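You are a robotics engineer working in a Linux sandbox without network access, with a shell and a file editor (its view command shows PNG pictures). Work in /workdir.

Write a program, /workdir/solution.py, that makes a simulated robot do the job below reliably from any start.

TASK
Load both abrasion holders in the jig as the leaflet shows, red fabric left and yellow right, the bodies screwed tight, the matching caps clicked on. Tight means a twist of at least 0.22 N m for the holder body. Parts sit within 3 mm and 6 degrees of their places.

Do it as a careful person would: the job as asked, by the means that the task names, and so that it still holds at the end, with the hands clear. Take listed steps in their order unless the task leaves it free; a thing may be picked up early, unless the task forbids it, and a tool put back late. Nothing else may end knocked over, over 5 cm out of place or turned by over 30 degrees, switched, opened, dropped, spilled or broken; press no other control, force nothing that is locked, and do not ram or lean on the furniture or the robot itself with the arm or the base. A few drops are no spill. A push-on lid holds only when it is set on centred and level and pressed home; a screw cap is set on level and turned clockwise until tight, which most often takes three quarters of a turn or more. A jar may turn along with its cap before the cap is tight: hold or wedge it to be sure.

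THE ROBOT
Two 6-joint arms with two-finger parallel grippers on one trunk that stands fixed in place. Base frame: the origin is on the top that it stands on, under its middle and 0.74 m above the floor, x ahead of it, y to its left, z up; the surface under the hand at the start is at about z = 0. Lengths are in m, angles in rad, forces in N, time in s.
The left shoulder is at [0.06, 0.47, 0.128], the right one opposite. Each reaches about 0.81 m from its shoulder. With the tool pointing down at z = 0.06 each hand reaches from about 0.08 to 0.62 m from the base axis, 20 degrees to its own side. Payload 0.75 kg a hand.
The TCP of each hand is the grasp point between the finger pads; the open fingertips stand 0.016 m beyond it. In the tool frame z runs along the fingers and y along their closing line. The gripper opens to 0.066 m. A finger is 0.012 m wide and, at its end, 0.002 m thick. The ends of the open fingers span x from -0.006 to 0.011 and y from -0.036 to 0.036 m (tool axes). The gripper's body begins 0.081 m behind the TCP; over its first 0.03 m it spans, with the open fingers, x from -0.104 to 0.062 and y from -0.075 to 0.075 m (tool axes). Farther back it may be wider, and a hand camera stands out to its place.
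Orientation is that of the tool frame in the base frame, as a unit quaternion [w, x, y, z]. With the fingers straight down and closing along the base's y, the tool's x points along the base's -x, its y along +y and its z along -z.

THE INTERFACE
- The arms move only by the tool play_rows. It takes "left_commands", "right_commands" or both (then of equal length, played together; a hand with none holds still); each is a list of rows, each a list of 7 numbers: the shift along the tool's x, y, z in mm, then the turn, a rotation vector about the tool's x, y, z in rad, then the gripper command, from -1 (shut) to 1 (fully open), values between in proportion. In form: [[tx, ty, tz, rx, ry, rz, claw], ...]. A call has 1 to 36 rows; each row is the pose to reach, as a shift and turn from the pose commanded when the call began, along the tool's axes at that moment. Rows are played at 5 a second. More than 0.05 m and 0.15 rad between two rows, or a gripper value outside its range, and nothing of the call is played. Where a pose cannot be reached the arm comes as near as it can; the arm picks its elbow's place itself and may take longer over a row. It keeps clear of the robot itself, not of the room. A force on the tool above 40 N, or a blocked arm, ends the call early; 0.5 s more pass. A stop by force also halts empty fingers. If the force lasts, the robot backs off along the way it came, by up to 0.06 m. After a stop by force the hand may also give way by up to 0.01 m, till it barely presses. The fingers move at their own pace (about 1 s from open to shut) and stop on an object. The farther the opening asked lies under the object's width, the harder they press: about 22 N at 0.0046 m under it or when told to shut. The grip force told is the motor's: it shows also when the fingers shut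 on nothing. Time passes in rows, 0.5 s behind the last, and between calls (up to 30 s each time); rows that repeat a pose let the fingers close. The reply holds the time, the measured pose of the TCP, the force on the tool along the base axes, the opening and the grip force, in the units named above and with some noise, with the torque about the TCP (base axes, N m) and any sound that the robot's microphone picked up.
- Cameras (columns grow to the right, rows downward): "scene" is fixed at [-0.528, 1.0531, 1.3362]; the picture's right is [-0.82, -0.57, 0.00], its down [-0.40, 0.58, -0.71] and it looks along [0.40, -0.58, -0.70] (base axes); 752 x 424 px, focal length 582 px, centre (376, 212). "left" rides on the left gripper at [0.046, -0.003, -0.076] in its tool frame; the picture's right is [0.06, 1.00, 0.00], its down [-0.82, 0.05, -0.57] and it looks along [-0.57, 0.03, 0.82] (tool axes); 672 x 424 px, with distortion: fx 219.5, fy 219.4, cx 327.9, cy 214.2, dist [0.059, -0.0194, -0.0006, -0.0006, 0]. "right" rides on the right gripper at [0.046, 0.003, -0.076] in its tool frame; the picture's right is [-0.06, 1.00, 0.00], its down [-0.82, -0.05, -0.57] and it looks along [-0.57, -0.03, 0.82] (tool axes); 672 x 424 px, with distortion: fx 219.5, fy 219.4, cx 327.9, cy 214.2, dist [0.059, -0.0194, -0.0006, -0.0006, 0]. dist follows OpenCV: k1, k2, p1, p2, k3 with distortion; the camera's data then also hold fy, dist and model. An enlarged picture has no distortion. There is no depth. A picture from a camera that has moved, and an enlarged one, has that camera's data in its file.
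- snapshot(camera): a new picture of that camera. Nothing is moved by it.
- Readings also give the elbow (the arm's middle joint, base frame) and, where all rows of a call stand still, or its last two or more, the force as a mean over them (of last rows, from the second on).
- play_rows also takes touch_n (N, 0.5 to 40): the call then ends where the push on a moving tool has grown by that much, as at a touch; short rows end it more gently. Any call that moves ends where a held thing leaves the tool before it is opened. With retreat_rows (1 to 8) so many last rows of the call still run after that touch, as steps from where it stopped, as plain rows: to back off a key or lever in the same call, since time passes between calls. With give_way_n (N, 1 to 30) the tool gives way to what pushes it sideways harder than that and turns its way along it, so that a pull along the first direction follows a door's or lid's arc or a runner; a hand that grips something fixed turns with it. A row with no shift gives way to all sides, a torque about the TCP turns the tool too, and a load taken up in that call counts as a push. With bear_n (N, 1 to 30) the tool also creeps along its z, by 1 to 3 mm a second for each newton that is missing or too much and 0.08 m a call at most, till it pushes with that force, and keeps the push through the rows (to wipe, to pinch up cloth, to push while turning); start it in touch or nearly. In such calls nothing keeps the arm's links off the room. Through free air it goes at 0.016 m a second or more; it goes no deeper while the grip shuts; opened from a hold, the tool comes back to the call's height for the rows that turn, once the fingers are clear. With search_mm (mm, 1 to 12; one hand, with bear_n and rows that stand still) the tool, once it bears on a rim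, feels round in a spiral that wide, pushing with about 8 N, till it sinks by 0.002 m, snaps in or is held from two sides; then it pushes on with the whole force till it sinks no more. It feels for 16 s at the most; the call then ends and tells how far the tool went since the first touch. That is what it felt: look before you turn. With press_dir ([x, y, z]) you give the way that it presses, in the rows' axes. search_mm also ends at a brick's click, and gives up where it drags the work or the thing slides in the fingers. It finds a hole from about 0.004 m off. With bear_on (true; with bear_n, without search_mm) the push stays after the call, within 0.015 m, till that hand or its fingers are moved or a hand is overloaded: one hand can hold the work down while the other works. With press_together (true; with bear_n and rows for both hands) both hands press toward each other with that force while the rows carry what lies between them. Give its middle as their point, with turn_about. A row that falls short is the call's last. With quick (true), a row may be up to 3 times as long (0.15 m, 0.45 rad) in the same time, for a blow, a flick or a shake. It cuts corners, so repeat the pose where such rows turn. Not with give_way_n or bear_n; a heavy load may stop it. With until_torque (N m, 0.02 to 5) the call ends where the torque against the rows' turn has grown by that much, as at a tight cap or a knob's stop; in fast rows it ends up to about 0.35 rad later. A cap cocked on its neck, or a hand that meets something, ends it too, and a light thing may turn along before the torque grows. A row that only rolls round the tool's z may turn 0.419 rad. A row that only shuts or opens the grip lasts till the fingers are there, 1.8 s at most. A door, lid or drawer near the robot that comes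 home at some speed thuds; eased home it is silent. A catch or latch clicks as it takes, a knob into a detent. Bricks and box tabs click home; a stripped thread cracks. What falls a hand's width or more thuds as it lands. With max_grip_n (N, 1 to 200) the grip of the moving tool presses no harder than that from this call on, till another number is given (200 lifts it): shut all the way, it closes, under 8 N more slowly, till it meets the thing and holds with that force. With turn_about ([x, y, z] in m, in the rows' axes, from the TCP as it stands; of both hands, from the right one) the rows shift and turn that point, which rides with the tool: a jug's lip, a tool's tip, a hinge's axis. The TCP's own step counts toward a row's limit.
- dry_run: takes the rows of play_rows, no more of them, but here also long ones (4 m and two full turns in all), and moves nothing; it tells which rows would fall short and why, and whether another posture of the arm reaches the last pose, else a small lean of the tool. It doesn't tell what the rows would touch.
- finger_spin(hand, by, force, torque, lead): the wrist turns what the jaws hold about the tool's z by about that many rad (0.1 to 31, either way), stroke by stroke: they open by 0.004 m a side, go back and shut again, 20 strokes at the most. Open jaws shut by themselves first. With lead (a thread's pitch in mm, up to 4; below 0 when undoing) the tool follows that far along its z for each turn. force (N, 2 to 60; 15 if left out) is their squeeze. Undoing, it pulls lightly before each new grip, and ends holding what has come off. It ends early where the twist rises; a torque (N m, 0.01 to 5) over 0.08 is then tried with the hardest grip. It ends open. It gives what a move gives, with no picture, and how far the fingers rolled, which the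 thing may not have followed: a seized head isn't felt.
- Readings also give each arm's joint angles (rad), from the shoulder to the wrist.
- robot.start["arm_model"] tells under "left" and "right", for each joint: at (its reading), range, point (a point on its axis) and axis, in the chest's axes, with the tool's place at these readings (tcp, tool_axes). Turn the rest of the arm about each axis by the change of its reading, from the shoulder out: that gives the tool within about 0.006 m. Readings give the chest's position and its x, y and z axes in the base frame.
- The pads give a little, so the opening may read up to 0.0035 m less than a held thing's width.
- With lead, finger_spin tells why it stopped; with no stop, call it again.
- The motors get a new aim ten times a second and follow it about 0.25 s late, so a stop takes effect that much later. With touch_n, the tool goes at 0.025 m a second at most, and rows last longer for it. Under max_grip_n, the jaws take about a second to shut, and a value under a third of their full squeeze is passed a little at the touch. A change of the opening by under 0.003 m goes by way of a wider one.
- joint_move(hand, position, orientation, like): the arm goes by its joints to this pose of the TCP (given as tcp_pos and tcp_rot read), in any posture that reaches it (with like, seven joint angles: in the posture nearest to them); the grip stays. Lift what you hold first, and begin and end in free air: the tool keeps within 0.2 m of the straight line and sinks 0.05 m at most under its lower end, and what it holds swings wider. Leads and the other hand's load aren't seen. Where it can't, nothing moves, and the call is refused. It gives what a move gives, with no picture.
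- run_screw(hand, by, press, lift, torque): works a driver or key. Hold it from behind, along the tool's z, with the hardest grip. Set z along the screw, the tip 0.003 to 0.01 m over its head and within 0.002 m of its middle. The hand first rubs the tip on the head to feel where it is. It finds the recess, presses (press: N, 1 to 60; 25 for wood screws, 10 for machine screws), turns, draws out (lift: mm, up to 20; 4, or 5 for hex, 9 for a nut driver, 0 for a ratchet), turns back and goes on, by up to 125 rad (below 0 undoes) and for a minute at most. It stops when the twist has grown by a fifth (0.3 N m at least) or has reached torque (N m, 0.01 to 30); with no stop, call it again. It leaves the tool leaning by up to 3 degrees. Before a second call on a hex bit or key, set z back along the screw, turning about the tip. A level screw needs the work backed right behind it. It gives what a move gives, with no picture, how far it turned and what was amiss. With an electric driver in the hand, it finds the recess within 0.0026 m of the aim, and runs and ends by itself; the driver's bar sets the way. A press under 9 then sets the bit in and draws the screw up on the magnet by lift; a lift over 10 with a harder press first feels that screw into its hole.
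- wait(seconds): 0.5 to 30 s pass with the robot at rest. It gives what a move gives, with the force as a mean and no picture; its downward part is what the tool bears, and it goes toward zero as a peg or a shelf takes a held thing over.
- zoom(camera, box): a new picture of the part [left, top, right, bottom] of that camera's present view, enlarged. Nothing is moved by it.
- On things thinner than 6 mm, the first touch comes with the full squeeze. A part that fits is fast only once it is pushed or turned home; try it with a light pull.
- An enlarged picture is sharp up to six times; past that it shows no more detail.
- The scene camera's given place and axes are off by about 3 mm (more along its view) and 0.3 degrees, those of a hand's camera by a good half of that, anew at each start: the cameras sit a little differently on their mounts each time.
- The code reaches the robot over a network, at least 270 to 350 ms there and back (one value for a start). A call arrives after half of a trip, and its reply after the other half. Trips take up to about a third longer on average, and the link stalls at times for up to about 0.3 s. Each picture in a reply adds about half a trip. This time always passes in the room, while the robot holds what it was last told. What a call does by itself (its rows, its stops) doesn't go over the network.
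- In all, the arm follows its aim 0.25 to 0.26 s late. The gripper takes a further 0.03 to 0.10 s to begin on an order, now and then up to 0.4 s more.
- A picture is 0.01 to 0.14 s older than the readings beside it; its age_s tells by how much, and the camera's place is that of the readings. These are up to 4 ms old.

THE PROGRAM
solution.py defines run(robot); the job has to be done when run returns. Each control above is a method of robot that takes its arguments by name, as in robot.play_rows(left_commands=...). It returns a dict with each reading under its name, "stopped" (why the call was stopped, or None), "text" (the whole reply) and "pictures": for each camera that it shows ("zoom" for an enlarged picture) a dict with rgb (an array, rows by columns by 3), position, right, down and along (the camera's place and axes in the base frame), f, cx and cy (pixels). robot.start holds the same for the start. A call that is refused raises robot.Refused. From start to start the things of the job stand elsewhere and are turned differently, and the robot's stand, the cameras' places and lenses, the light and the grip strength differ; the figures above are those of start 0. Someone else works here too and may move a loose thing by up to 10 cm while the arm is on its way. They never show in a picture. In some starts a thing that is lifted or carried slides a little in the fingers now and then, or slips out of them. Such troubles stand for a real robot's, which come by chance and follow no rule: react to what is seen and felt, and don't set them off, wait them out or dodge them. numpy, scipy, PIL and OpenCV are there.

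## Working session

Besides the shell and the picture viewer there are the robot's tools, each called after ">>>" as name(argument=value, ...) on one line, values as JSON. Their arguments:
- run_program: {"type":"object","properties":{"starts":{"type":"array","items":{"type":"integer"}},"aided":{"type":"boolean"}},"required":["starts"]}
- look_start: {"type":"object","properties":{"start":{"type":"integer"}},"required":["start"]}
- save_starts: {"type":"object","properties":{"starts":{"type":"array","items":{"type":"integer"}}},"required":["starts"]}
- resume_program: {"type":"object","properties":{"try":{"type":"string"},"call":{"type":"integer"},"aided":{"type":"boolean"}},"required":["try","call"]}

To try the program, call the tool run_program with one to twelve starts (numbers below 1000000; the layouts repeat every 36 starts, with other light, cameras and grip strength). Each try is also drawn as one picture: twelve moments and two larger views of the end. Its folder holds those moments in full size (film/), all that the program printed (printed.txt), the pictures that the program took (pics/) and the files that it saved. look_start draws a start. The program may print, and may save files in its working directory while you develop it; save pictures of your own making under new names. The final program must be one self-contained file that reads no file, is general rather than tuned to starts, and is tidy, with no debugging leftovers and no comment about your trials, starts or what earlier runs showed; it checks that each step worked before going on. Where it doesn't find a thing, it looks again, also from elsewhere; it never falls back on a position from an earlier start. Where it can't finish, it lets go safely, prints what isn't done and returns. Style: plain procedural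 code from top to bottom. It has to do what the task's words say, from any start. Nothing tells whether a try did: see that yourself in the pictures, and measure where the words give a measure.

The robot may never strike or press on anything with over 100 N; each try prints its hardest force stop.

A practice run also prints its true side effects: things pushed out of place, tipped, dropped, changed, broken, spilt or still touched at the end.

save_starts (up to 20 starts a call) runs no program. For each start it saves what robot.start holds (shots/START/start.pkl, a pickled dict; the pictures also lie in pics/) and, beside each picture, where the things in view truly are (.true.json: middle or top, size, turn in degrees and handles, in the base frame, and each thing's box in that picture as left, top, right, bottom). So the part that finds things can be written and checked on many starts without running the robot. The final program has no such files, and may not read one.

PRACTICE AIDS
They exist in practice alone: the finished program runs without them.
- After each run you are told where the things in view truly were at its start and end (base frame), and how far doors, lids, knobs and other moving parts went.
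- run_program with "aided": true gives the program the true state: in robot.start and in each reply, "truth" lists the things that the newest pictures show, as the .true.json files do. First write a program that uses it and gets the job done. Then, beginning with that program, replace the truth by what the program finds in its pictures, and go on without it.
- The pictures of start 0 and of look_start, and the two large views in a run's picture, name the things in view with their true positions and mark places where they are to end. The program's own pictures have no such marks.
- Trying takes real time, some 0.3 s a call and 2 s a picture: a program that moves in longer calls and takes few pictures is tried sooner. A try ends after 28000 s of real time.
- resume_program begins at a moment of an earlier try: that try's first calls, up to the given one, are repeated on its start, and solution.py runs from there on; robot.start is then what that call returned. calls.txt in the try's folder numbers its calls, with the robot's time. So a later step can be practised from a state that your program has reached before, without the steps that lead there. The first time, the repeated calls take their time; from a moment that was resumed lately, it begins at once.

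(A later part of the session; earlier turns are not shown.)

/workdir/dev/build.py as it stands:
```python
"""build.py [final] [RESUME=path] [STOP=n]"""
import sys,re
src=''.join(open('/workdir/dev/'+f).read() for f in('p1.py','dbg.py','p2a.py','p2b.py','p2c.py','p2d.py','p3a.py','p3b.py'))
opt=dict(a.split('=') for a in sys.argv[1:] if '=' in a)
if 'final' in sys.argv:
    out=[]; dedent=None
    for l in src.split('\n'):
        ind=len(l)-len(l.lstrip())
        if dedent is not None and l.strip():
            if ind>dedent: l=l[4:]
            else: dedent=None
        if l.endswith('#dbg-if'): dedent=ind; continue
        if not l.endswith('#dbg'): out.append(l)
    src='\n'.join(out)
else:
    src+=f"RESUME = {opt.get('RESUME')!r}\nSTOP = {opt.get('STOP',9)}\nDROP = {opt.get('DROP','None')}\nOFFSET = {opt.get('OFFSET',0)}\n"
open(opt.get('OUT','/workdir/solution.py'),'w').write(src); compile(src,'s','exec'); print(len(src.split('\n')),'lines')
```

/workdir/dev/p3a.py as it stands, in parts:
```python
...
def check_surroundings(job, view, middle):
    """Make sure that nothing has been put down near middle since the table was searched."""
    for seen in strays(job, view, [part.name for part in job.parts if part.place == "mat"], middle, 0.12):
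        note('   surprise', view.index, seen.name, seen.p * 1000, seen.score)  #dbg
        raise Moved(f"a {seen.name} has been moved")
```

```bash
cd /workdir/dev; sed -n 420,850p p3b.py
```

```text
    press_on(plan.hand, [middle, np.r_[middle[:2], corners(disc)[:, 2].min() + 0.002] + downhill * 0.025])
    disc.p = disc.p + downhill * 0.025
    return True


def fetch(job, holder, part):
    """Get the part into a hand that can set it in, by way of the mat if need be. Returns that hand and its heading."""
    for _ in range(5):
        if part.place == "lost" and not find_again(job, part):
            raise Trouble(f"the {part.name} is lost")
        if part.place == "loose" and part.kind in DISCS and drag_free(job, part):
            continue
        hold = usual_hold(part.kind, part.kind in UPPER and tilt(part) > 1.0)
        takers = [hand for hand in job.hands if plan_seating(hand, holder, hold, posts(job, part))]
        if not takers:
            raise Trouble(f"no hand gets the {part.name} into the jig")
        hand = pick(job, part, takers)
        plan = plan_seating(hand, holder, hand.held, posts(job))
        if plan:
            return hand, plan.yaw
        set_down(job, hand, takers, posts(job))
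    raise Trouble(f"the {part.name} does not get to a hand that can set it in")


def line_up(job, hand, foot, yaw):
    """Bring the held part to rest with its foot there, checked in pictures. Returns the tool's heading."""
    for attempt in range(4):
        look_at_jig(job, hand)
        if not measure_load(hand) or not is_fit_to_set_in(hand.held):
            raise Trouble(f"the {hand.load.name} does not sit in the fingers as it should")
        p, R = tool_for(hand.held, foot, yaw)
        yaw, miss = heading(R), np.linalg.norm((load_pose(hand).p - foot)[:2])
        if attempt and miss < 0.0007 + 0.0003 * attempt and np.linalg.norm(turn_vector(pose(hand)[1] @ R.T)) < 0.035:
            break
        settle(hand, p, R, 0.0007, 4, point=hand.held.p)
    note('   lined up', attempt, (load_pose(hand).p - foot) * 1000)  #dbg
    return yaw


def press_to(hand, foot, yaw):
    """Lower the held part gently until its foot is there. Returns whether it got there."""
    for beyond in (0.0025, 0.005):
        move(hand, *tool_for(hand.held, foot - UP * beyond, yaw), 0.006)
        note('   pressed', (load_pose(hand).p - foot) * 1000, np.array(hand.reply[hand.name + '_force']), hand.heard)  #dbg
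        if load_pose(hand).p[2] < foot[2] + 0.002:
            return True
    return False


def feel_for_hole(hand, force):
    """Let the held part, which bears on a rim, feel round for its hole."""
    down = -forward(hand, hand.command)[1][2]
    play(hand, [hand.command] * 3, bear_n=force, search_mm=4, press_dir=down.tolist())
    hand.aim, hand.command, hand.lifting, hand.adrift = hand.q.copy(), hand.q - hand.lag, False, True


def click_on(hand, axis, yaw):
    """Press the held cap down, harder and harder, until it is heard to snap on. Returns whether it did."""
    for beyond in (0.005, 0.008, 0.011, 0.014):
        if "snap" not in hand.heard:
            move(hand, *tool_for(hand.held, np.r_[axis, SEATS["cap"][0] - beyond], yaw), 0.006)
            note('   pressed on', beyond * 1000, (load_pose(hand).p - np.r_[axis, 0.12]) * 1000, np.array(hand.reply[hand.name + '_force']), hand.heard)  #dbg
    if "snap" not in hand.heard:
        feel_for_hole(hand, 16)
    return "snap" in hand.heard


def lower_in(hand, axis, yaw):
    """Lower the lined-up part to its seat; a disc only to the nut's collar. Returns whether it got there."""
    kind = hand.held.kind
    seat, entry = SEATS[kind]
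    if kind in DISCS:
        tips = ((TIP_CORNERS - hand.held.p) @ pose(hand)[1][2]).min()
        settle(hand, *tool_for(hand.held, np.r_[axis, COLLAR + 0.001 - min(tips, 0)], yaw), 0.0005, point=hand.held.p)
        note('   over the nut', (load_pose(hand).p - np.r_[axis, COLLAR]) * 1000)  #dbg
        return True
    if kind == "body":
        settle(hand, *tool_for(hand.held, np.r_[axis, seat + 0.005], yaw), 0.0007, 4, point=hand.held.p)
    first = seat if entry - seat < 0.008 or kind == "body" else entry - 0.005
    if not press_to(hand, np.r_[axis, first], yaw):
        feel_for_hole(hand, 7)
        axis = load_pose(hand).p[:2]
    elif first == seat:
        return True
    seated = "snap" in hand.heard or press_to(hand, np.r_[axis, seat], yaw)
    # Pushed by leaning fingers, a cap would turn between them; it is then pressed on afterwards.
    if kind == "cap" and abs(upright_lean(hand.held)) < 0.2:
        return click_on(hand, axis, yaw)
    return seated or kind in UPPER and load_pose(hand).p[2] < entry - (0.006 if kind == "cap" else 0.011)


def set_in(job, hand, holder, yaw):
    """Set the held part into its holder and let go of it once it is seated."""
    entry = SEATS[hand.held.kind][1]
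    note('set in', hand.name, hand.load.name, holder.side, 'yaw', yaw, upright_lean(hand.held), 't', hand.robot.t)  #dbg
    travel(job, hand, *tool_for(hand.held, np.r_[holder.axis, entry + 0.016], yaw))
    for _ in range(3):
        yaw = line_up(job, hand, np.r_[holder.axis, entry + 0.004], yaw)
        if lower_in(hand, holder.axis, yaw):
            check_grip(hand, hand.held.kind)
            return let_go(hand, "unchecked")
        move(hand, *tool_for(hand.held, np.r_[load_pose(hand).p[:2], entry + 0.016], yaw), 0.008)
        anchor(hand)
        hand.glimpses = []
    raise Trouble(f"the {hand.load.name} does not go in")


def hover_over(job, holder, part, aside=0.0):
    """Bring an empty hand over a part in the holder, looking from the usual side or aside from it. Returns the hand."""
    hold = usual_hold("foam" if part.kind in DISCS else part.kind)
    plans = [plan_seating(hand, holder, hold, posts(job, part), aside) for hand in job.hands]
    plan = max(filter(None, plans), key=lambda plan: plan.merit + 0.01 * (plan.hand is job.working), default=None)
    if plan is None:
        raise Trouble("the jig is out of reach")
    plan.hand.opening = OPEN
    travel(job, plan.hand, np.r_[plan.p[:2], min(hover_level(part) + 0.004, ceiling(plan.hand, plan.p))], plan.R)
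    look_at_jig(job, plan.hand)
    return plan.hand


def press_on(hand, path, depth=0.0035):
    """Lead the closed fingertips through these points, bearing on what is there. Returns how far above the last they stay."""
    R = downward(heading(aimed_pose(hand)[1]))
    path = [point - R @ [0.0045, 0, TIP] for point in path]
    set_opening(hand, 0.0)
    settle(hand, path[0] + UP * 0.008, R, 0.002, 3)
    for p in path:
        move(hand, p - UP * depth, R, 0.005)
    above = pose(hand)[0][2] - path[-1][2]
    rise(hand, max(path[0][2] + 0.016, CRUISE + TIP))
    note('   felt', above * 1000, hand.heard)  #dbg
    return above


def roll(hand, by, step, **options):
    """Turn the tool clockwise, as seen from above, by its last joint alone. Returns why it was stopped, or None."""
    change, count = np.r_[np.zeros(5), -by * hand.side], int(np.ceil(abs(by) / step)) or 1
    hand.aim = hand.aim + change
    commands = [hand.command + change * (i + 1) / count for i in range(count)]
    return play(hand, commands + commands[-1:], **options)


def screw_down(hand, holder):
    """Screw the body down, stroke by stroke. Returns whether it got tight."""
    grip, twists = np.r_[holder.axis, 0.025 + TIP], [0.0]
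    hand.opening, first_roll = OPEN, hand.side * hand.aim[5]
    move(hand, grip + UP * 0.03, downward(heading(aimed_pose(hand)[1])), 0.012)
    turned = 0.0  #dbg
    for _ in range(9):
        roll(hand, hand.side * hand.aim[5] - 2.5, 0.14)
        R = downward(heading(aimed_pose(hand)[1]))
        settle(hand, grip, R, 0.0008, 4)
        set_opening(hand, 0.0)
        check_grip(hand, "body")
        move(hand, grip - UP * 0.002, R)
        begun, steps = hand.q[5], []  #dbg
        twists.append(0.0)
        if roll(hand, 4.8, 0.14, until_torque=0.15):
            steps.append(hand.torque)  #dbg
            for _ in range(18):
                if twists[-1] < TIGHT:
                    roll(hand, 0.02, 0.02)
                    twists[-1] = max(twists[-1], hand.torque)
                    steps.append(hand.torque)  #dbg
        turned += abs(begun - hand.q[5]); note('   stroke', turned, hand.torque, np.array(steps), (pose(hand)[0] - grip) * 1000)  #dbg
        set_opening(hand, OPEN)
        # A weak grip slips before the full twist; then two strokes have to come near it.
        tight = twists[-1] >= TIGHT or sorted(twists)[-2] > 0.7 * TIGHT
        if tight:
            break
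    rise(hand, 0.075 + TIP)
    roll(hand, hand.side * hand.aim[5] - first_roll, 0.14)
    anchor(hand)
    return tight


def press_disc(hand, holder, disc):
    """Press a disc down in the nut. Returns whether it feels as low as it should.

    One that lies on the collar is drawn in first. One that has caught is stroked toward the side that feels high.
    """
    middle = np.r_[holder.axis, SEATS[disc.kind][0] + height(disc.kind)]
    lying = disc.p + disc.R[:, 2] * height(disc.kind)
    drawn = [lying, np.r_[holder.axis, lying[2]]] if np.linalg.norm((lying - middle)[:2]) > 0.006 else []
    above = press_on(hand, drawn + [middle])
    ways = np.c_[hexagon(0.007)[::2], np.zeros(3)]
    for aside in (0, 1.0, -1.0):
        if above < 0.002:
            break
        heights = np.array([press_on(hand, [middle + way]) for way in ways])
        if heights.max() > 0.002:
            uphill = turn(UP * aside) @ unit(heights @ ways)
            note('   stroke disc', heights * 1000, uphill, [(t['centre'], t['tilt']) for t in getattr(hand.robot, 'truth', []) if disc.name in t['name']], holder.axis * 1000)  #dbg
            rim = np.r_[holder.axis, COLLAR + 0.002]
            press_on(hand, [middle + UP * above, rim + uphill * 0.012, rim + uphill * 0.02])
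        above = press_on(hand, [middle])
    return abs(above) < 0.002


def secure(hand, holder, part):
    """Press a disc down, screw a body tight or click a cap on. Returns whether the part feels right."""
    kind = part.kind
    level = (BODY_TIGHT if kind == "body" else SEATS[kind][0]) + height(kind)
    if kind in DISCS:
        return press_disc(hand, holder, part)
    if kind == "body":
        if not screw_down(hand, holder):
            return False
        return abs(press_on(hand, [np.r_[holder.axis, level] + aimed_pose(hand)[1][:, 0] * [0.006, 0.006, 0]])) < 0.0025
    for depth in (0.01, 0.015, 0.02):
        if kind == "cap" and "snap" not in hand.heard:
            press_on(hand, [np.r_[holder.axis, level]], depth)
    return kind != "cap" or "snap" in hand.heard


def shows_colour(view, disc):
    """Whether the face of a disc shows in its colour where it is thought to lie."""
    prepare(view)
    face = disc.p + np.c_[np.r_[hexagon(0.004), hexagon(0.01)], np.full(12, height(disc.kind))]
    share = sample(view.colours[colour_of(disc)], project(view, face)[None]).mean()
    note('   colour', view.index, disc.name, share, {c: round(float(sample(m, project(view, face)[None]).mean()), 2) for c, m in view.colours.items()})  #dbg
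    return share > 0.5


def shows_in_place(job, hand, holder, part):
    """Check in a picture that the part sits in its place, and learn where exactly the next one has to go."""
    if hand.opening < 0.02:
        set_opening(hand, OPEN)
    view = look_at_jig(job, hand)
    expected = placed(part.kind, np.r_[holder.axis, BODY_TIGHT if part.kind == "body" else SEATS[part.kind][0]])
    note('   truth', [(t['name'], ((t['centre'][:2] - job.jig[:2]) * 1000).round(1).tolist(), t['foot_top_z'], t['tilt']) for t in getattr(hand.robot, 'truth', []) if np.hypot(*(np.array(t['centre'][:2]) - holder.axis)) < 0.035 and abs(t['foot_top_z'][0] - expected.p[2]) < 0.012 and part.name.split()[-1] in t['name']])  #dbg
    if part.kind in DISCS:
        part.p, part.R = expected.p, expected.R
        return shows_colour(view, part)
    seen = fit_part([view], expected, np.array([0.001, 0.001, 0, 0, 0, 0.02]), 0.002, holder.parts, floor=0.0123)
    note('   inspect', view.index, part.name, seen.support, seen.x * 1000)  #dbg
    if seen.support < 0.45 or np.linalg.norm(seen.p - expected.p) > 0.002:
        return False
    part.p, part.R = seen.p, seen.R
    if part.kind in ("nut", "body"):
        holder.axis = seen.p[:2]
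    if part.kind in ("spindle", "weight"):
        spindle = part if part.kind == "spindle" else holder.parts[-1]
        view = look_closely(hand, spindle.p + UP * 0.085, 0.015)
        others = [other for other in (*holder.parts, part) if other is not spindle]
        seen = fit_part([view], spindle, np.array([0.002, 0.002, 0, 0, 0, 0]), 0.003, others, floor=0.11)
        note('   spindle top', view.index, seen.support, seen.x * 1000)  #dbg
        if seen.support > 0.4:
            holder.axis = seen.p[:2]
    return True


def is_at_seat(job, holder, part):
    """Whether a part that was searched for lies in its place; a disc, whether it can be pressed into it."""
    off, above = np.linalg.norm(part.p[:2] - holder.axis), part.p[2] - SEATS[part.kind][0]
    if part.kind in DISCS:
        return off < (0.014 if part.kind == "foam" and job.wary else 0.008) and above < 0.015
    return off < 0.002 and above < 0.0025 and tilt(part) < 0.1


def install(job, holder, name):
    """Put the next part into the holder and make sure that it is in."""
    candidates = [part for part in job.parts if part.name == name and part.place != "jig"]
    if not candidates:
        raise Trouble(f"no {name} was found")
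    part = max(candidates, key=lambda part: (part.place in ("unchecked", "loose"), part.p[1] * holder.side))
    if part.place == "unchecked" or part.place == "loose" and is_at_seat(job, holder, part):
        part.place = "unchecked"
        hand = hover_over(job, holder, part)
    else:
        hand, yaw = fetch(job, holder, part)
        set_in(job, hand, holder, yaw)
        part.p, part.R = np.r_[holder.axis, SEATS[part.kind][0]], np.eye(3)
        if abs(leaning(pose(hand)[1])) > 0.2:
            hand = hover_over(job, holder, part)
    if not (secure(hand, holder, part) and (shows_in_place(job, hand, holder, part) or any(
            shows_in_place(job, hover_over(job, holder, part, aside), holder, part) for aside in (1.0, -1.0)))):
        part.place = "lost"
        raise Trouble(f"the {name} does not sit as it should")
    part.place = "jig"
    holder.parts.append(part)
    for hand in job.hands:
        hand.heard = ""


def clear_the_jig(job):
    """Move aside any weight or cap that the gripper would not get at once the spindles stand in the holders."""
    towers = [[*holder.axis, r, up] for holder in job.holders for r, up in ((0.011, 0.136), (0.028, 0.116))]
    for part in [part for part in job.parts if part.place == "mat"]:
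        later = np.r_[posts(job, part), towers]
        plans = [plan_grip(hand, part, later) for hand in job.hands]
        if any(plans) and all(plan.room < 0.002 for plan in filter(None, plans)):
            set_down(job, pick(job, part, job.hands), job.hands, later)


# ---------------------------------------------------------------- the job

def sink(job, hand):
    """Lower the hand where it is, until it or what it holds is about to touch."""
    (p, R), obstacles = aimed_pose(hand), posts(job)
    while hand.load and min(clearance(obstacles, p, R, hand.opening, hand.held),
                            corners(in_world(hand.held, p, R))[:, 2].min()) > 0.003:
        p = p - UP * 0.002
    move(hand, p, R, 0.008)


def unwind(hand):
    """If the wrist is in an awkward posture, lift the hand and turn it back into the usual one."""
    if abs(hand.q[3]) < 1.0 and 0.35 < hand.q[4] < 2.1 and abs(hand.q[5]) < 2.95:
        return
    lift = forward(hand, hand.command)[1][2] * 15
    rows = [[*(lift * (i + 1)).tolist(), *row[3:]] for i, row in enumerate(rows_for(hand, [hand.command] * 8))]
    take_reading(hand, hand.robot.play_rows(**{hand.name + "_commands": rows}))
    p, R = pose(hand)
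    p = p - R[:, 2] * hand.wrist_length
    p[:2] = shoulder(hand) + unit(p[:2] - shoulder(hand)) * np.clip(np.linalg.norm(p[:2] - shoulder(hand)), 0.25, 0.48)
    hand.aim = usual_joints(hand, np.r_[p[:2], 0.24], downward(bearing(hand, p)))
    hand.command, hand.lifting, hand.adrift = hand.aim.copy(), False, True
    note('   unwind', hand.q, hand.aim)  #dbg
    anchor(hand)


def make_safe(job):
    """After a mishap: put what is still held on the mat, or open the fingers and rise."""
    hand, job.wary = job.working, False
    if hand is None:
        return
    part, hand.opening = hand.load, 0.0 if hand.load else hand.opening
    set_opening(hand, hand.opening)
    if part and hand.width > 0.5 * GRIPS[part.kind].width:
        try:
            unwind(hand)
            set_down(job, hand, [hand], posts(job))
            part.place = "lost"
            return
        except Trouble:
            unwind(hand)
            sink(job, hand)
    if hand.load:
        # A part that slips out is left behind while the hand comes to a stop.
        at = load_pose(hand)
        back = (part.p - at.p) * (hand.width < 0.5 * GRIPS[part.kind].width)
        part.p = (at.p + unit(back) * min(np.linalg.norm(back), 0.05)) * [1, 1, 0]
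        part.R, part.place, hand.load = at.R, "lost", None
    if hand.width > 0.002:
        set_opening(hand, min(max(hand.opening, hand.width + 0.012), OPEN))
    unwind(hand)
    rise(hand, pose(hand)[0][2] + 0.04)


def persist(job, step, *arguments):
    """Do a step; if it goes wrong, find out how things lie now and try again."""
    failure = None
    for attempt in range(8):
        try:
            if failure:
                make_safe(job)
                lost = [part for part in job.parts if part.place == "lost"]
                found = all(find_again(job, part) for part in lost)
                if not found or not lost and (isinstance(failure, Moved) or attempt % 2 == 0):
                    survey(job)
            job.wary = attempt < 3
            return step(job, *arguments)
        except (Trouble, ValueError, cv2.error, job.hands[0].robot.Refused) as trouble:
            if not isinstance(trouble, Trouble): import traceback; note('!! CRASH', traceback.format_exc()[-700:])  #dbg
            note('!! trouble', trouble)  #dbg
            failure = trouble
    raise Trouble(failure)


def new_job(robot):
    job = SimpleNamespace(hands=[new_hand(robot, name) for name in ("left", "right")], jig=None, leaflet=None,
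                          parts=[], holders=[], working=None, wary=True, failed_headings=[])
    for side, colour in ((1, "red"), (-1, "yellow")):
        names = ["nut", colour + " fabric", "foam", "insert", "body", "spindle", "weight", colour + " cap"]
        job.holders.append(SimpleNamespace(side=side, colour=colour, names=names, parts=[], axis=None))
    return job


def get_ready(job):
    for hand in job.hands:
        anchor(hand)
        move(hand, np.array([0.27, 0.42 * hand.side, 0.2]), downward(0), 0.04)
    find_jig(job)
    for holder in job.holders:
        holder.axis = job.jig[:2] + [0, POCKET * holder.side]
    views = []
    for hand in sorted(job.hands, key=lambda hand: hand is not job.working):
        views += calibrate(job, hand)
    persist(job, survey, views)


def finish(job):
    """Leave nothing in the fingers and take the hands away from the work."""
    hand = job.working
    try:
        if hand is not None and len(job.holders[-1].parts) < len(job.holders[-1].names):
            make_safe(job)
        if hand is not None:
            park(job, hand)
    except (Trouble, hand.robot.Refused) as trouble:
        print("The hand could not be taken away:", trouble)


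def run(robot):
    robot = Counting(robot)  #dbg
    job = new_job(robot)
    if RESUME: job = restore(robot, RESUME)  #dbg
    try:
        if not RESUME:  #dbg-if
            get_ready(job)
        for step, name in enumerate(job.holders[0].names):
            if step > STOP: break  #dbg
            if name == "spindle":
                persist(job, clear_the_jig)
            for holder in job.holders:
                if len(holder.parts) > step: continue  #dbg
                checkpoint(job, holder.names[step])  #dbg
                persist(job, install, holder, holder.names[step])
    except (Trouble, robot.Refused) as trouble:
        print("Stopped:", trouble)
    except Exception as e: import traceback; print('CRASH', [l.strip() for l in traceback.format_exc().split('\n') if 'File' in l][-2:], repr(e)[:200]); dump(robot); return  #dbg
    finish(job)
    for holder in job.holders:
        missing = holder.names[len(holder.parts):]
        if missing:
            print(f"Not done in the {holder.colour} holder:", ", ".join(missing))
    print('t', robot.t, 'cpu', int(time.process_time()), 'MB', __import__('resource').getrusage(0).ru_maxrss // 1000, [len(h.parts) for h in job.holders], [t.replace('trouble ', '')[3:50] for t in TEXT if t.startswith('!!') and 'dropped' not in t][:8]); dump(robot)  #dbg
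```

```bash
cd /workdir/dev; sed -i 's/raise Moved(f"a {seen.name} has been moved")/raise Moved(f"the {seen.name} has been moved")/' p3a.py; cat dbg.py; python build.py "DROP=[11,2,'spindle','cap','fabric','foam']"
```

```text
import copy, os  #dbg
class Counting:  #dbg
    def __init__(s, r, n=0): s.r, s.n, s.start, s.Refused, s.t = r, n, r.start, r.Refused, 0  #dbg
    def __getattr__(s, k):  #dbg
        def f(**a):  #dbg
            s.n += 1; r = getattr(s.r, k)(**a); s.t = r.get('t', s.t); s.last = r  #dbg
            if 'truth' in r and r['truth']: s.truth = r['truth']  #dbg
            return r  #dbg
        return f  #dbg
def checkpoint(job, label):  #dbg
    robot = job.hands[0].robot; note('== checkpoint', robot.n, label, 't', robot.t)  #dbg
    for h in job.hands: h.robot = None; h.glimpses = []  #dbg
    pickle.dump(job, open(f'ck{robot.n}.pkl', 'wb')); dump(robot, False)  #dbg
    for h in job.hands: h.robot = robot  #dbg
def restore(robot, path):  #dbg
    job = pickle.load(open(path, 'rb')); robot.n = int(path.split('ck')[-1][:-4])  #dbg
    for h in job.hands: h.robot = robot  #dbg
    return job  #dbg
def maybe_drop(job, hand, aims):  #dbg
    if not DROP or not hand.load: return  #dbg
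    if not hasattr(job, 'rng'):  #dbg
        job.rng = np.random.default_rng(int(abs(job.jig[0] + job.jig[1]) * 1e6) + int(abs(hand.calibration[0]) * 1e6) + DROP[0])  #dbg
        job.drops = list(job.rng.choice(DROP[2:], DROP[1], replace=False))  #dbg
    if hand.load.kind in job.drops and job.rng.random() < 0.7:  #dbg
        job.drops.remove(hand.load.kind); k = int(job.rng.integers(1, len(aims) + 1))  #dbg
        drive(hand, aims[:k]); hand.opening = min(hand.width + 0.008, OPEN); play(hand, commands_for(hand, aims[k:k + 3] or aims[-1:]) * 1); play(hand, [hand.command] * 2)  #dbg
        note('!! DROP', hand.load.name, load_pose(hand).p * 1000); set_opening(hand, 0.0); raise Trouble('dropped')  #dbg
2496 lines
```

>>> run_program(starts=[218,221,222,225,226,229,232,234], aided=true)

```text
start 218: the program ran to its end; ended at 490 s after 206 calls; force stops 0; side effects: none; picture: runs/034_start218/film.png
truly, at the start (base frame, m): ring nut middle [0.351, 0.218, 0.007], turned 81.0 degrees; red fabric disc middle [0.361, -0.188, 0.02], turned 87.0 degrees; foam disc middle [0.362, 0.075, 0.021], turned 90.0 degrees; steel insert middle [0.147, 0.013, 0.009], turned -174.0 degrees; spindle middle [0.362, -0.064, 0.051], turned 90.0 degrees; loading weight middle [0.301, 0.33, 0.012], turned -18.0 degrees; ring nut middle [0.244, -0.564, 0.007], turned -153.0 degrees; yellow fabric disc middle [0.363, 0.015, 0.02], turned 89.0 degrees; foam disc middle [0.362, -0.255, 0.021], turned 90.0 degrees; steel insert middle [0.272, -0.43, 0.009], turned 101.0 degrees; spindle middle [0.362, -0.116, 0.051], turned 90.0 degrees; loading weight middle [0.492, -0.366, 0.012], turned -118.0 degrees; holder body middle [0.206, 0.187, 0.021], turned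 140.0 degrees; red marker cap middle [0.226, -0.232, 0.008], turned -154.0 degrees; holder body middle [0.366, -0.535, 0.021], turned -164.0 degrees; yellow marker cap middle [0.106, 0.128, 0.008], turned 86.0 degrees
truly, at the end (base frame, m): ring nut middle [0.262, -0.04, 0.015], turned 32.0 degrees; red fabric disc middle [0.263, -0.041, 0.012], turned -93.0 degrees; foam disc middle [0.362, 0.075, 0.021], turned 90.0 degrees; steel insert middle [0.147, 0.013, 0.009], turned -174.0 degrees; spindle middle [0.362, -0.064, 0.051], turned 90.0 degrees; loading weight middle [0.301, 0.33, 0.012], turned -18.0 degrees; ring nut middle [0.262, -0.14, 0.015], turned -30.0 degrees; yellow fabric disc middle [0.263, -0.14, 0.012], turned 150.0 degrees; foam disc middle [0.362, -0.255, 0.021], turned 90.0 degrees; steel insert middle [0.272, -0.43, 0.009], turned 101.0 degrees; spindle middle [0.362, -0.116, 0.051], turned 90.0 degrees; loading weight middle [0.492, -0.366, 0.012], turned -118.0 degrees; red marker cap middle [0.226, -0.232, 0.008], turned -154.0 degrees; holder body middle [0.366, -0.535, 0.021], turned -164.0 degrees; yellow marker cap middle [0.106, 0.128, 0.008], turned 86.0 degrees; leaflet middle [0.561, -0.06, 0.133], turned -89.0 degrees
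Stopped: the left arm finds no free way
The hand could not be taken away: the left arm finds no free way
Not done in the red holder: foam, insert, body, spindle, weight, red cap
Not done in the yellow holder: yellow fabric, foam, insert, body, spindle, weight, yellow cap
t 490.2 cpu 112 MB 392 [2, 1] ['DROP red fabric [237.36  -7.55 117.8 ]', 'the left arm finds no free way', 'the left arm finds no free way', 'the left arm finds no free way', 'the left arm finds no free way', 'the left arm finds no free way', 'the left arm finds no free way', 'the left arm finds no free way']

start 221: the program ran to its end; ended at 1416 s after 617 calls; force stops 0; side effects: none; picture: runs/034_start221/film.png
truly, at the start (base frame, m): ring nut middle [0.135, 0.111, 0.007], turned 44.0 degrees; red fabric disc middle [0.362, -0.135, 0.02], turned 90.0 degrees; foam disc middle [0.362, 0.125, 0.021], turned 90.0 degrees; steel insert middle [0.425, 0.041, 0.009], turned 144.0 degrees; spindle middle [0.362, -0.014, 0.051], turned 90.0 degrees; loading weight middle [0.236, 0.328, 0.012], turned 32.0 degrees; ring nut middle [0.23, -0.304, 0.007], turned 103.0 degrees; yellow fabric disc middle [0.362, 0.055, 0.02], turned 90.0 degrees; foam disc middle [0.362, -0.205, 0.021], turned 90.0 degrees; steel insert middle [0.305, -0.158, 0.009], turned 90.0 degrees; spindle middle [0.362, -0.066, 0.051], turned 90.0 degrees; loading weight middle [0.217, -0.402, 0.012], turned -175.0 degrees; holder body middle [0.345, 0.291, 0.021], turned -142.0 degrees; red marker cap middle [0.239, -0.183, 0.008], turned -80.0 degrees; holder body middle [0.429, -0.335, 0.021], turned 162.0 degrees; yellow marker cap middle [0.152, -0.097, 0.008], turned 104.0 degrees
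truly, at the end (base frame, m): ring nut middle [0.262, 0.01, 0.015], turned 28.0 degrees; spindle middle [0.262, 0.01, 0.084], turned -17.0 degrees; loading weight middle [0.262, 0.01, 0.104], turned 24.0 degrees; ring nut middle [0.262, -0.09, 0.015], turned 148.0 degrees; spindle middle [0.262, -0.09, 0.084], turned 89.0 degrees; loading weight middle [0.263, -0.09, 0.104], turned -145.0 degrees; holder body middle [0.262, 0.01, 0.037], turned -179.0 degrees; red marker cap middle [0.262, 0.01, 0.128], turned -32.0 degrees; holder body middle [0.262, -0.09, 0.037], turned 174.0 degrees; yellow marker cap middle [0.262, -0.09, 0.128], turned -6.0 degrees; sieve cover middle [0.202, 0.745, 0.014], turned -90.0 degrees
t 1416.0 cpu 91 MB 381 [8, 8] ['DROP red fabric [279.43  19.77  52.7 ]', 'DROP red cap [ 252.95 -175.38  123.82]']

start 222: the program ran to its end; ended at 1555 s after 676 calls; force stops 0; side effects: none; picture: runs/034_start222/film.png
truly, at the start (base frame, m): ring nut middle [0.262, 0.443, 0.007], turned -147.0 degrees; red fabric disc middle [0.362, -0.017, 0.016], turned 89.0 degrees; foam disc middle [0.362, 0.225, 0.021], turned 90.0 degrees; steel insert middle [0.097, 0.279, 0.009], turned 32.0 degrees; spindle middle [0.362, 0.086, 0.051], turned 90.0 degrees; loading weight middle [0.206, 0.314, 0.012], turned 176.0 degrees; ring nut middle [0.118, 0.036, 0.007], turned -147.0 degrees; yellow fabric disc middle [0.362, 0.155, 0.02], turned 90.0 degrees; foam disc middle [0.359, -0.081, 0.015], turned 84.0 degrees; steel insert middle [0.252, -0.165, 0.009], turned 56.0 degrees; spindle middle [0.362, 0.034, 0.051], turned 90.0 degrees; loading weight middle [0.395, -0.192, 0.012], turned 114.0 degrees; holder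 body middle [0.297, 0.302, 0.021], turned -18.0 degrees; red marker cap middle [0.224, -0.081, 0.008], turned 89.0 degrees; holder body middle [0.271, -0.347, 0.021], turned 166.0 degrees; yellow marker cap middle [0.125, 0.224, 0.008], turned -169.0 degrees
truly, at the end (base frame, m): ring nut middle [0.262, 0.11, 0.015], turned 148.0 degrees; loading weight middle [0.262, 0.111, 0.104], turned 176.0 degrees; ring nut middle [0.262, 0.01, 0.015], turned -32.0 degrees; spindle middle [0.262, 0.01, 0.084], turned -168.0 degrees; loading weight middle [0.263, 0.01, 0.104], turned 74.0 degrees; holder body middle [0.262, 0.11, 0.037], turned -54.0 degrees; red marker cap middle [0.262, 0.11, 0.128], turned 139.0 degrees; holder body middle [0.262, 0.01, 0.037], turned 167.0 degrees; yellow marker cap middle [0.262, 0.01, 0.128], turned -50.0 degrees
t 1554.3 cpu 123 MB 470 [8, 8] ['the right hand does not hold the nut', 'DROP red fabric [156.51  73.71  69.64]', 'DROP foam [311.08 185.23  48.92]', 'the left hand does not hold the foam']

start 225: the program ran to its end; ended at 1404 s after 590 calls; force stops 0; side effects: none; picture: runs/034_start225/film.png
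truly, at the start (base frame, m): ring nut middle [0.285, 0.204, 0.007], turned 140.0 degrees; red fabric disc middle [0.362, -0.035, 0.02], turned 90.0 degrees; foam disc middle [0.358, 0.215, 0.021], turned 91.0 degrees; steel insert middle [0.414, 0.388, 0.009], turned 36.0 degrees; spindle middle [0.362, 0.086, 0.051], turned 90.0 degrees; loading weight middle [0.376, 0.464, 0.012], turned -160.0 degrees; ring nut middle [0.275, -0.339, 0.007], turned 89.0 degrees; yellow fabric disc middle [0.361, 0.159, 0.02], turned 91.0 degrees; foam disc middle [0.362, -0.105, 0.021], turned 90.0 degrees; steel insert middle [0.365, -0.202, 0.009], turned 138.0 degrees; spindle middle [0.362, 0.034, 0.051], turned 90.0 degrees; loading weight middle [0.112, 0.055, 0.012], turned -81.0 degrees; holder body middle [0.294, 0.292, 0.021], turned 102.0 degrees; red marker cap middle [0.336, -0.306, 0.008], turned -51.0 degrees; holder body middle [0.243, -0.238, 0.021], turned -121.0 degrees; yellow marker cap middle [0.42, 0.253, 0.008], turned -143.0 degrees
truly, at the end (base frame, m): ring nut middle [0.262, 0.11, 0.015], turned -152.0 degrees; loading weight middle [0.263, 0.111, 0.104], turned 149.0 degrees; ring nut middle [0.262, 0.01, 0.015], turned 88.0 degrees; spindle middle [0.262, 0.01, 0.084], turned -124.0 degrees; loading weight middle [0.263, 0.01, 0.104], turned -70.0 degrees; holder body middle [0.262, 0.11, 0.037], turned 74.0 degrees; red marker cap middle [0.263, 0.11, 0.128], turned 50.0 degrees; holder body middle [0.262, 0.01, 0.037], turned -137.0 degrees; yellow marker cap middle [0.262, 0.01, 0.128], turned 77.0 degrees; leaflet middle [0.576, 0.108, 0.133], turned -84.0 degrees
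t 1403.8 cpu 116 MB 410 [8, 8] ['DROP foam [312.5  159.78  47.16]', 'DROP spindle [307.28  18.53  79.23]']

start 226: the program ran to its end; ended at 1921 s after 753 calls; force stops 0; side effects: none; picture: runs/034_start226/film.png
truly, at the start (base frame, m): ring nut middle [0.257, 0.521, 0.007], turned -129.0 degrees; red fabric disc middle [0.36, -0.028, 0.02], turned 93.0 degrees; foam disc middle [0.362, 0.225, 0.021], turned 90.0 degrees; steel insert middle [0.358, 0.35, 0.009], turned -54.0 degrees; spindle middle [0.362, 0.086, 0.051], turned 90.0 degrees; loading weight middle [0.289, 0.221, 0.012], turned -78.0 degrees; ring nut middle [0.189, -0.357, 0.007], turned -122.0 degrees; yellow fabric disc middle [0.359, 0.158, 0.02], turned 92.0 degrees; foam disc middle [0.362, -0.105, 0.021], turned 90.0 degrees; steel insert middle [0.151, -0.136, 0.009], turned -102.0 degrees; spindle middle [0.362, 0.034, 0.051], turned 90.0 degrees; loading weight middle [0.312, -0.325, 0.012], turned -111.0 degrees; holder body middle [0.086, 0.168, 0.021], turned -102.0 degrees; red marker cap middle [0.319, -0.162, 0.008], turned 135.0 degrees; holder body middle [0.234, -0.18, 0.021], turned -78.0 degrees; yellow marker cap middle [0.164, 0.325, 0.008], turned -16.0 degrees
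truly, at the end (base frame, m): ring nut middle [0.262, 0.11, 0.015], turned 148.0 degrees; spindle middle [0.262, 0.11, 0.084], turned -29.0 degrees; loading weight middle [0.262, 0.11, 0.104], turned -168.0 degrees; ring nut middle [0.262, 0.01, 0.015], turned -90.0 degrees; spindle middle [0.262, 0.01, 0.084], turned -161.0 degrees; loading weight middle [0.262, 0.01, 0.104], turned -91.0 degrees; holder body middle [0.262, 0.11, 0.037], turned -79.0 degrees; red marker cap middle [0.262, 0.11, 0.128], turned -146.0 degrees; holder body middle [0.262, 0.01, 0.037], turned -110.0 degrees; yellow marker cap middle [0.262, 0.01, 0.128], turned 93.0 degrees
t 1920.6 cpu 451 MB 663 [8, 8] ['DROP foam [282.59   8.48  44.09]', 'the body is not where it was', 'DROP spindle [357.13  94.44  82.34]', 'the spindle does not sit as it should']

start 229: the program ran to its end; ended at 1597 s after 673 calls; force stops 0; side effects: none; picture: runs/034_start229/film.png
truly, at the start (base frame, m): ring nut middle [0.113, 0.02, 0.007], turned 64.0 degrees; red fabric disc middle [0.364, -0.02, 0.017], turned 98.0 degrees; foam disc middle [0.362, 0.21, 0.018], turned 82.0 degrees; steel insert middle [0.416, 0.392, 0.009], turned -34.0 degrees; spindle middle [0.362, 0.086, 0.051], turned 90.0 degrees; loading weight middle [0.386, 0.301, 0.012], turned 161.0 degrees; ring nut middle [0.058, -0.144, 0.007], turned -1.0 degrees; yellow fabric disc middle [0.362, 0.155, 0.02], turned 90.0 degrees; foam disc middle [0.362, -0.105, 0.021], turned 90.0 degrees; steel insert middle [0.274, -0.404, 0.009], turned 39.0 degrees; spindle middle [0.362, 0.034, 0.051], turned 90.0 degrees; loading weight middle [0.298, -0.279, 0.012], turned -4.0 degrees; holder body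 middle [0.28, 0.422, 0.021], turned 154.0 degrees; red marker cap middle [0.419, 0.062, 0.008], turned 32.0 degrees; holder body middle [0.244, -0.137, 0.021], turned 167.0 degrees; yellow marker cap middle [0.128, 0.235, 0.008], turned 115.0 degrees
truly, at the end (base frame, m): ring nut middle [0.262, 0.111, 0.015], turned -30.0 degrees; loading weight middle [0.262, 0.11, 0.104], turned 142.0 degrees; ring nut middle [0.262, 0.01, 0.015], turned -92.0 degrees; spindle middle [0.262, 0.01, 0.084], turned -168.0 degrees; loading weight middle [0.262, 0.01, 0.104], turned 6.0 degrees; holder body middle [0.262, 0.111, 0.037], turned 100.0 degrees; red marker cap middle [0.262, 0.11, 0.128], turned 72.0 degrees; holder body middle [0.262, 0.01, 0.037], turned 140.0 degrees; yellow marker cap middle [0.262, 0.01, 0.128], turned -124.0 degrees
t 1597.0 cpu 186 MB 401 [8, 8] ['DROP red fabric [145.81  48.42  68.8 ]', 'DROP spindle [257.88  99.49  73.53]']

start 232: the program ran to its end; ended at 1377 s after 633 calls; force stops 0; side effects: none; picture: runs/034_start232/film.png
truly, at the start (base frame, m): ring nut middle [0.34, 0.385, 0.007], turned 64.0 degrees; red fabric disc middle [0.362, -0.039, 0.02], turned 94.0 degrees; foam disc middle [0.36, 0.219, 0.021], turned 91.0 degrees; steel insert middle [0.294, 0.225, 0.009], turned -165.0 degrees; spindle middle [0.362, 0.086, 0.051], turned 90.0 degrees; loading weight middle [0.14, 0.197, 0.012], turned -95.0 degrees; ring nut middle [0.148, 0.035, 0.007], turned -108.0 degrees; yellow fabric disc middle [0.361, 0.156, 0.02], turned 88.0 degrees; foam disc middle [0.362, -0.105, 0.021], turned 90.0 degrees; steel insert middle [0.108, -0.209, 0.009], turned 94.0 degrees; spindle middle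 [0.362, 0.034, 0.051], turned 90.0 degrees; loading weight middle [0.32, -0.194, 0.012], turned -104.0 degrees; holder body middle [0.233, 0.374, 0.021], turned -176.0 degrees; red marker cap middle [0.285, -0.083, 0.008], turned 159.0 degrees; holder body middle [0.305, -0.32, 0.021], turned 8.0 degrees; yellow marker cap middle [0.078, 0.335, 0.008], turned 144.0 degrees
truly, at the end (base frame, m): ring nut middle [0.262, 0.11, 0.015], turned 28.0 degrees; loading weight middle [0.263, 0.11, 0.104], turned -65.0 degrees; ring nut middle [0.262, 0.01, 0.015], turned -152.0 degrees; spindle middle [0.262, 0.01, 0.084], turned -161.0 degrees; loading weight middle [0.262, 0.01, 0.104], turned -104.0 degrees; holder body middle [0.262, 0.11, 0.037], turned 146.0 degrees; red marker cap middle [0.262, 0.11, 0.128], turned -18.0 degrees; holder body middle [0.262, 0.01, 0.037], turned 10.0 degrees; yellow marker cap middle [0.262, 0.01, 0.128], turned -75.0 degrees; leaflet middle [0.552, 0.129, 0.133], turned -88.0 degrees
t 1377.2 cpu 79 MB 428 [8, 8] ['the insert is not where it was', 'DROP red cap [118.01 -13.55  59.51]']

start 234: the program ran to its end; ended at 1666 s after 705 calls; force stops 0; side effects: none; picture: runs/034_start234/film.png
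truly, at the start (base frame, m): ring nut middle [0.021, 0.145, 0.007], turned -47.0 degrees; red fabric disc middle [0.362, -0.135, 0.02], turned 90.0 degrees; foam disc middle [0.363, 0.117, 0.021], turned 89.0 degrees; steel insert middle [0.376, 0.198, 0.009], turned 22.0 degrees; spindle middle [0.362, -0.014, 0.051], turned 90.0 degrees; loading weight middle [0.267, 0.404, 0.012], turned 65.0 degrees; ring nut middle [0.192, -0.343, 0.007], turned -66.0 degrees; yellow fabric disc middle [0.362, 0.055, 0.02], turned 90.0 degrees; foam disc middle [0.36, -0.207, 0.021], turned 89.0 degrees; steel insert middle [0.277, -0.259, 0.009], turned 161.0 degrees; spindle middle [0.362, -0.066, 0.051], turned 90.0 degrees; loading weight middle [0.146, -0.106, 0.012], turned 115.0 degrees; holder body middle [0.279, 0.239, 0.021], turned -52.0 degrees; red marker cap middle [0.412, -0.165, 0.008], turned -133.0 degrees; holder body middle [0.016, -0.322, 0.021], turned -78.0 degrees; yellow marker cap middle [0.344, 0.303, 0.008], turned 59.0 degrees
truly, at the end (base frame, m): ring nut middle [0.262, 0.01, 0.015], turned -32.0 degrees; spindle middle [0.262, 0.01, 0.084], turned -55.0 degrees; loading weight middle [0.263, 0.01, 0.104], turned 35.0 degrees; ring nut middle [0.262, -0.09, 0.015], turned -92.0 degrees; spindle middle [0.262, -0.09, 0.084], turned 87.0 degrees; loading weight middle [0.262, -0.09, 0.104], turned 95.0 degrees; holder body middle [0.262, 0.01, 0.037], turned -70.0 degrees; red marker cap middle [0.262, 0.01, 0.128], turned 18.0 degrees; holder body middle [0.262, -0.09, 0.037], turned -158.0 degrees; yellow marker cap middle [0.262, -0.09, 0.128], turned -41.0 degrees; sieve cover middle [0.202, 0.745, 0.014], turned -90.0 degrees; leaflet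 middle [0.543, -0.132, 0.133], turned -88.0 degrees
t 1665.7 cpu 163 MB 418 [8, 8] ['DROP foam [274.51 -81.97  46.92]', 'DROP spindle [277.23  22.79  82.6 ]']
```

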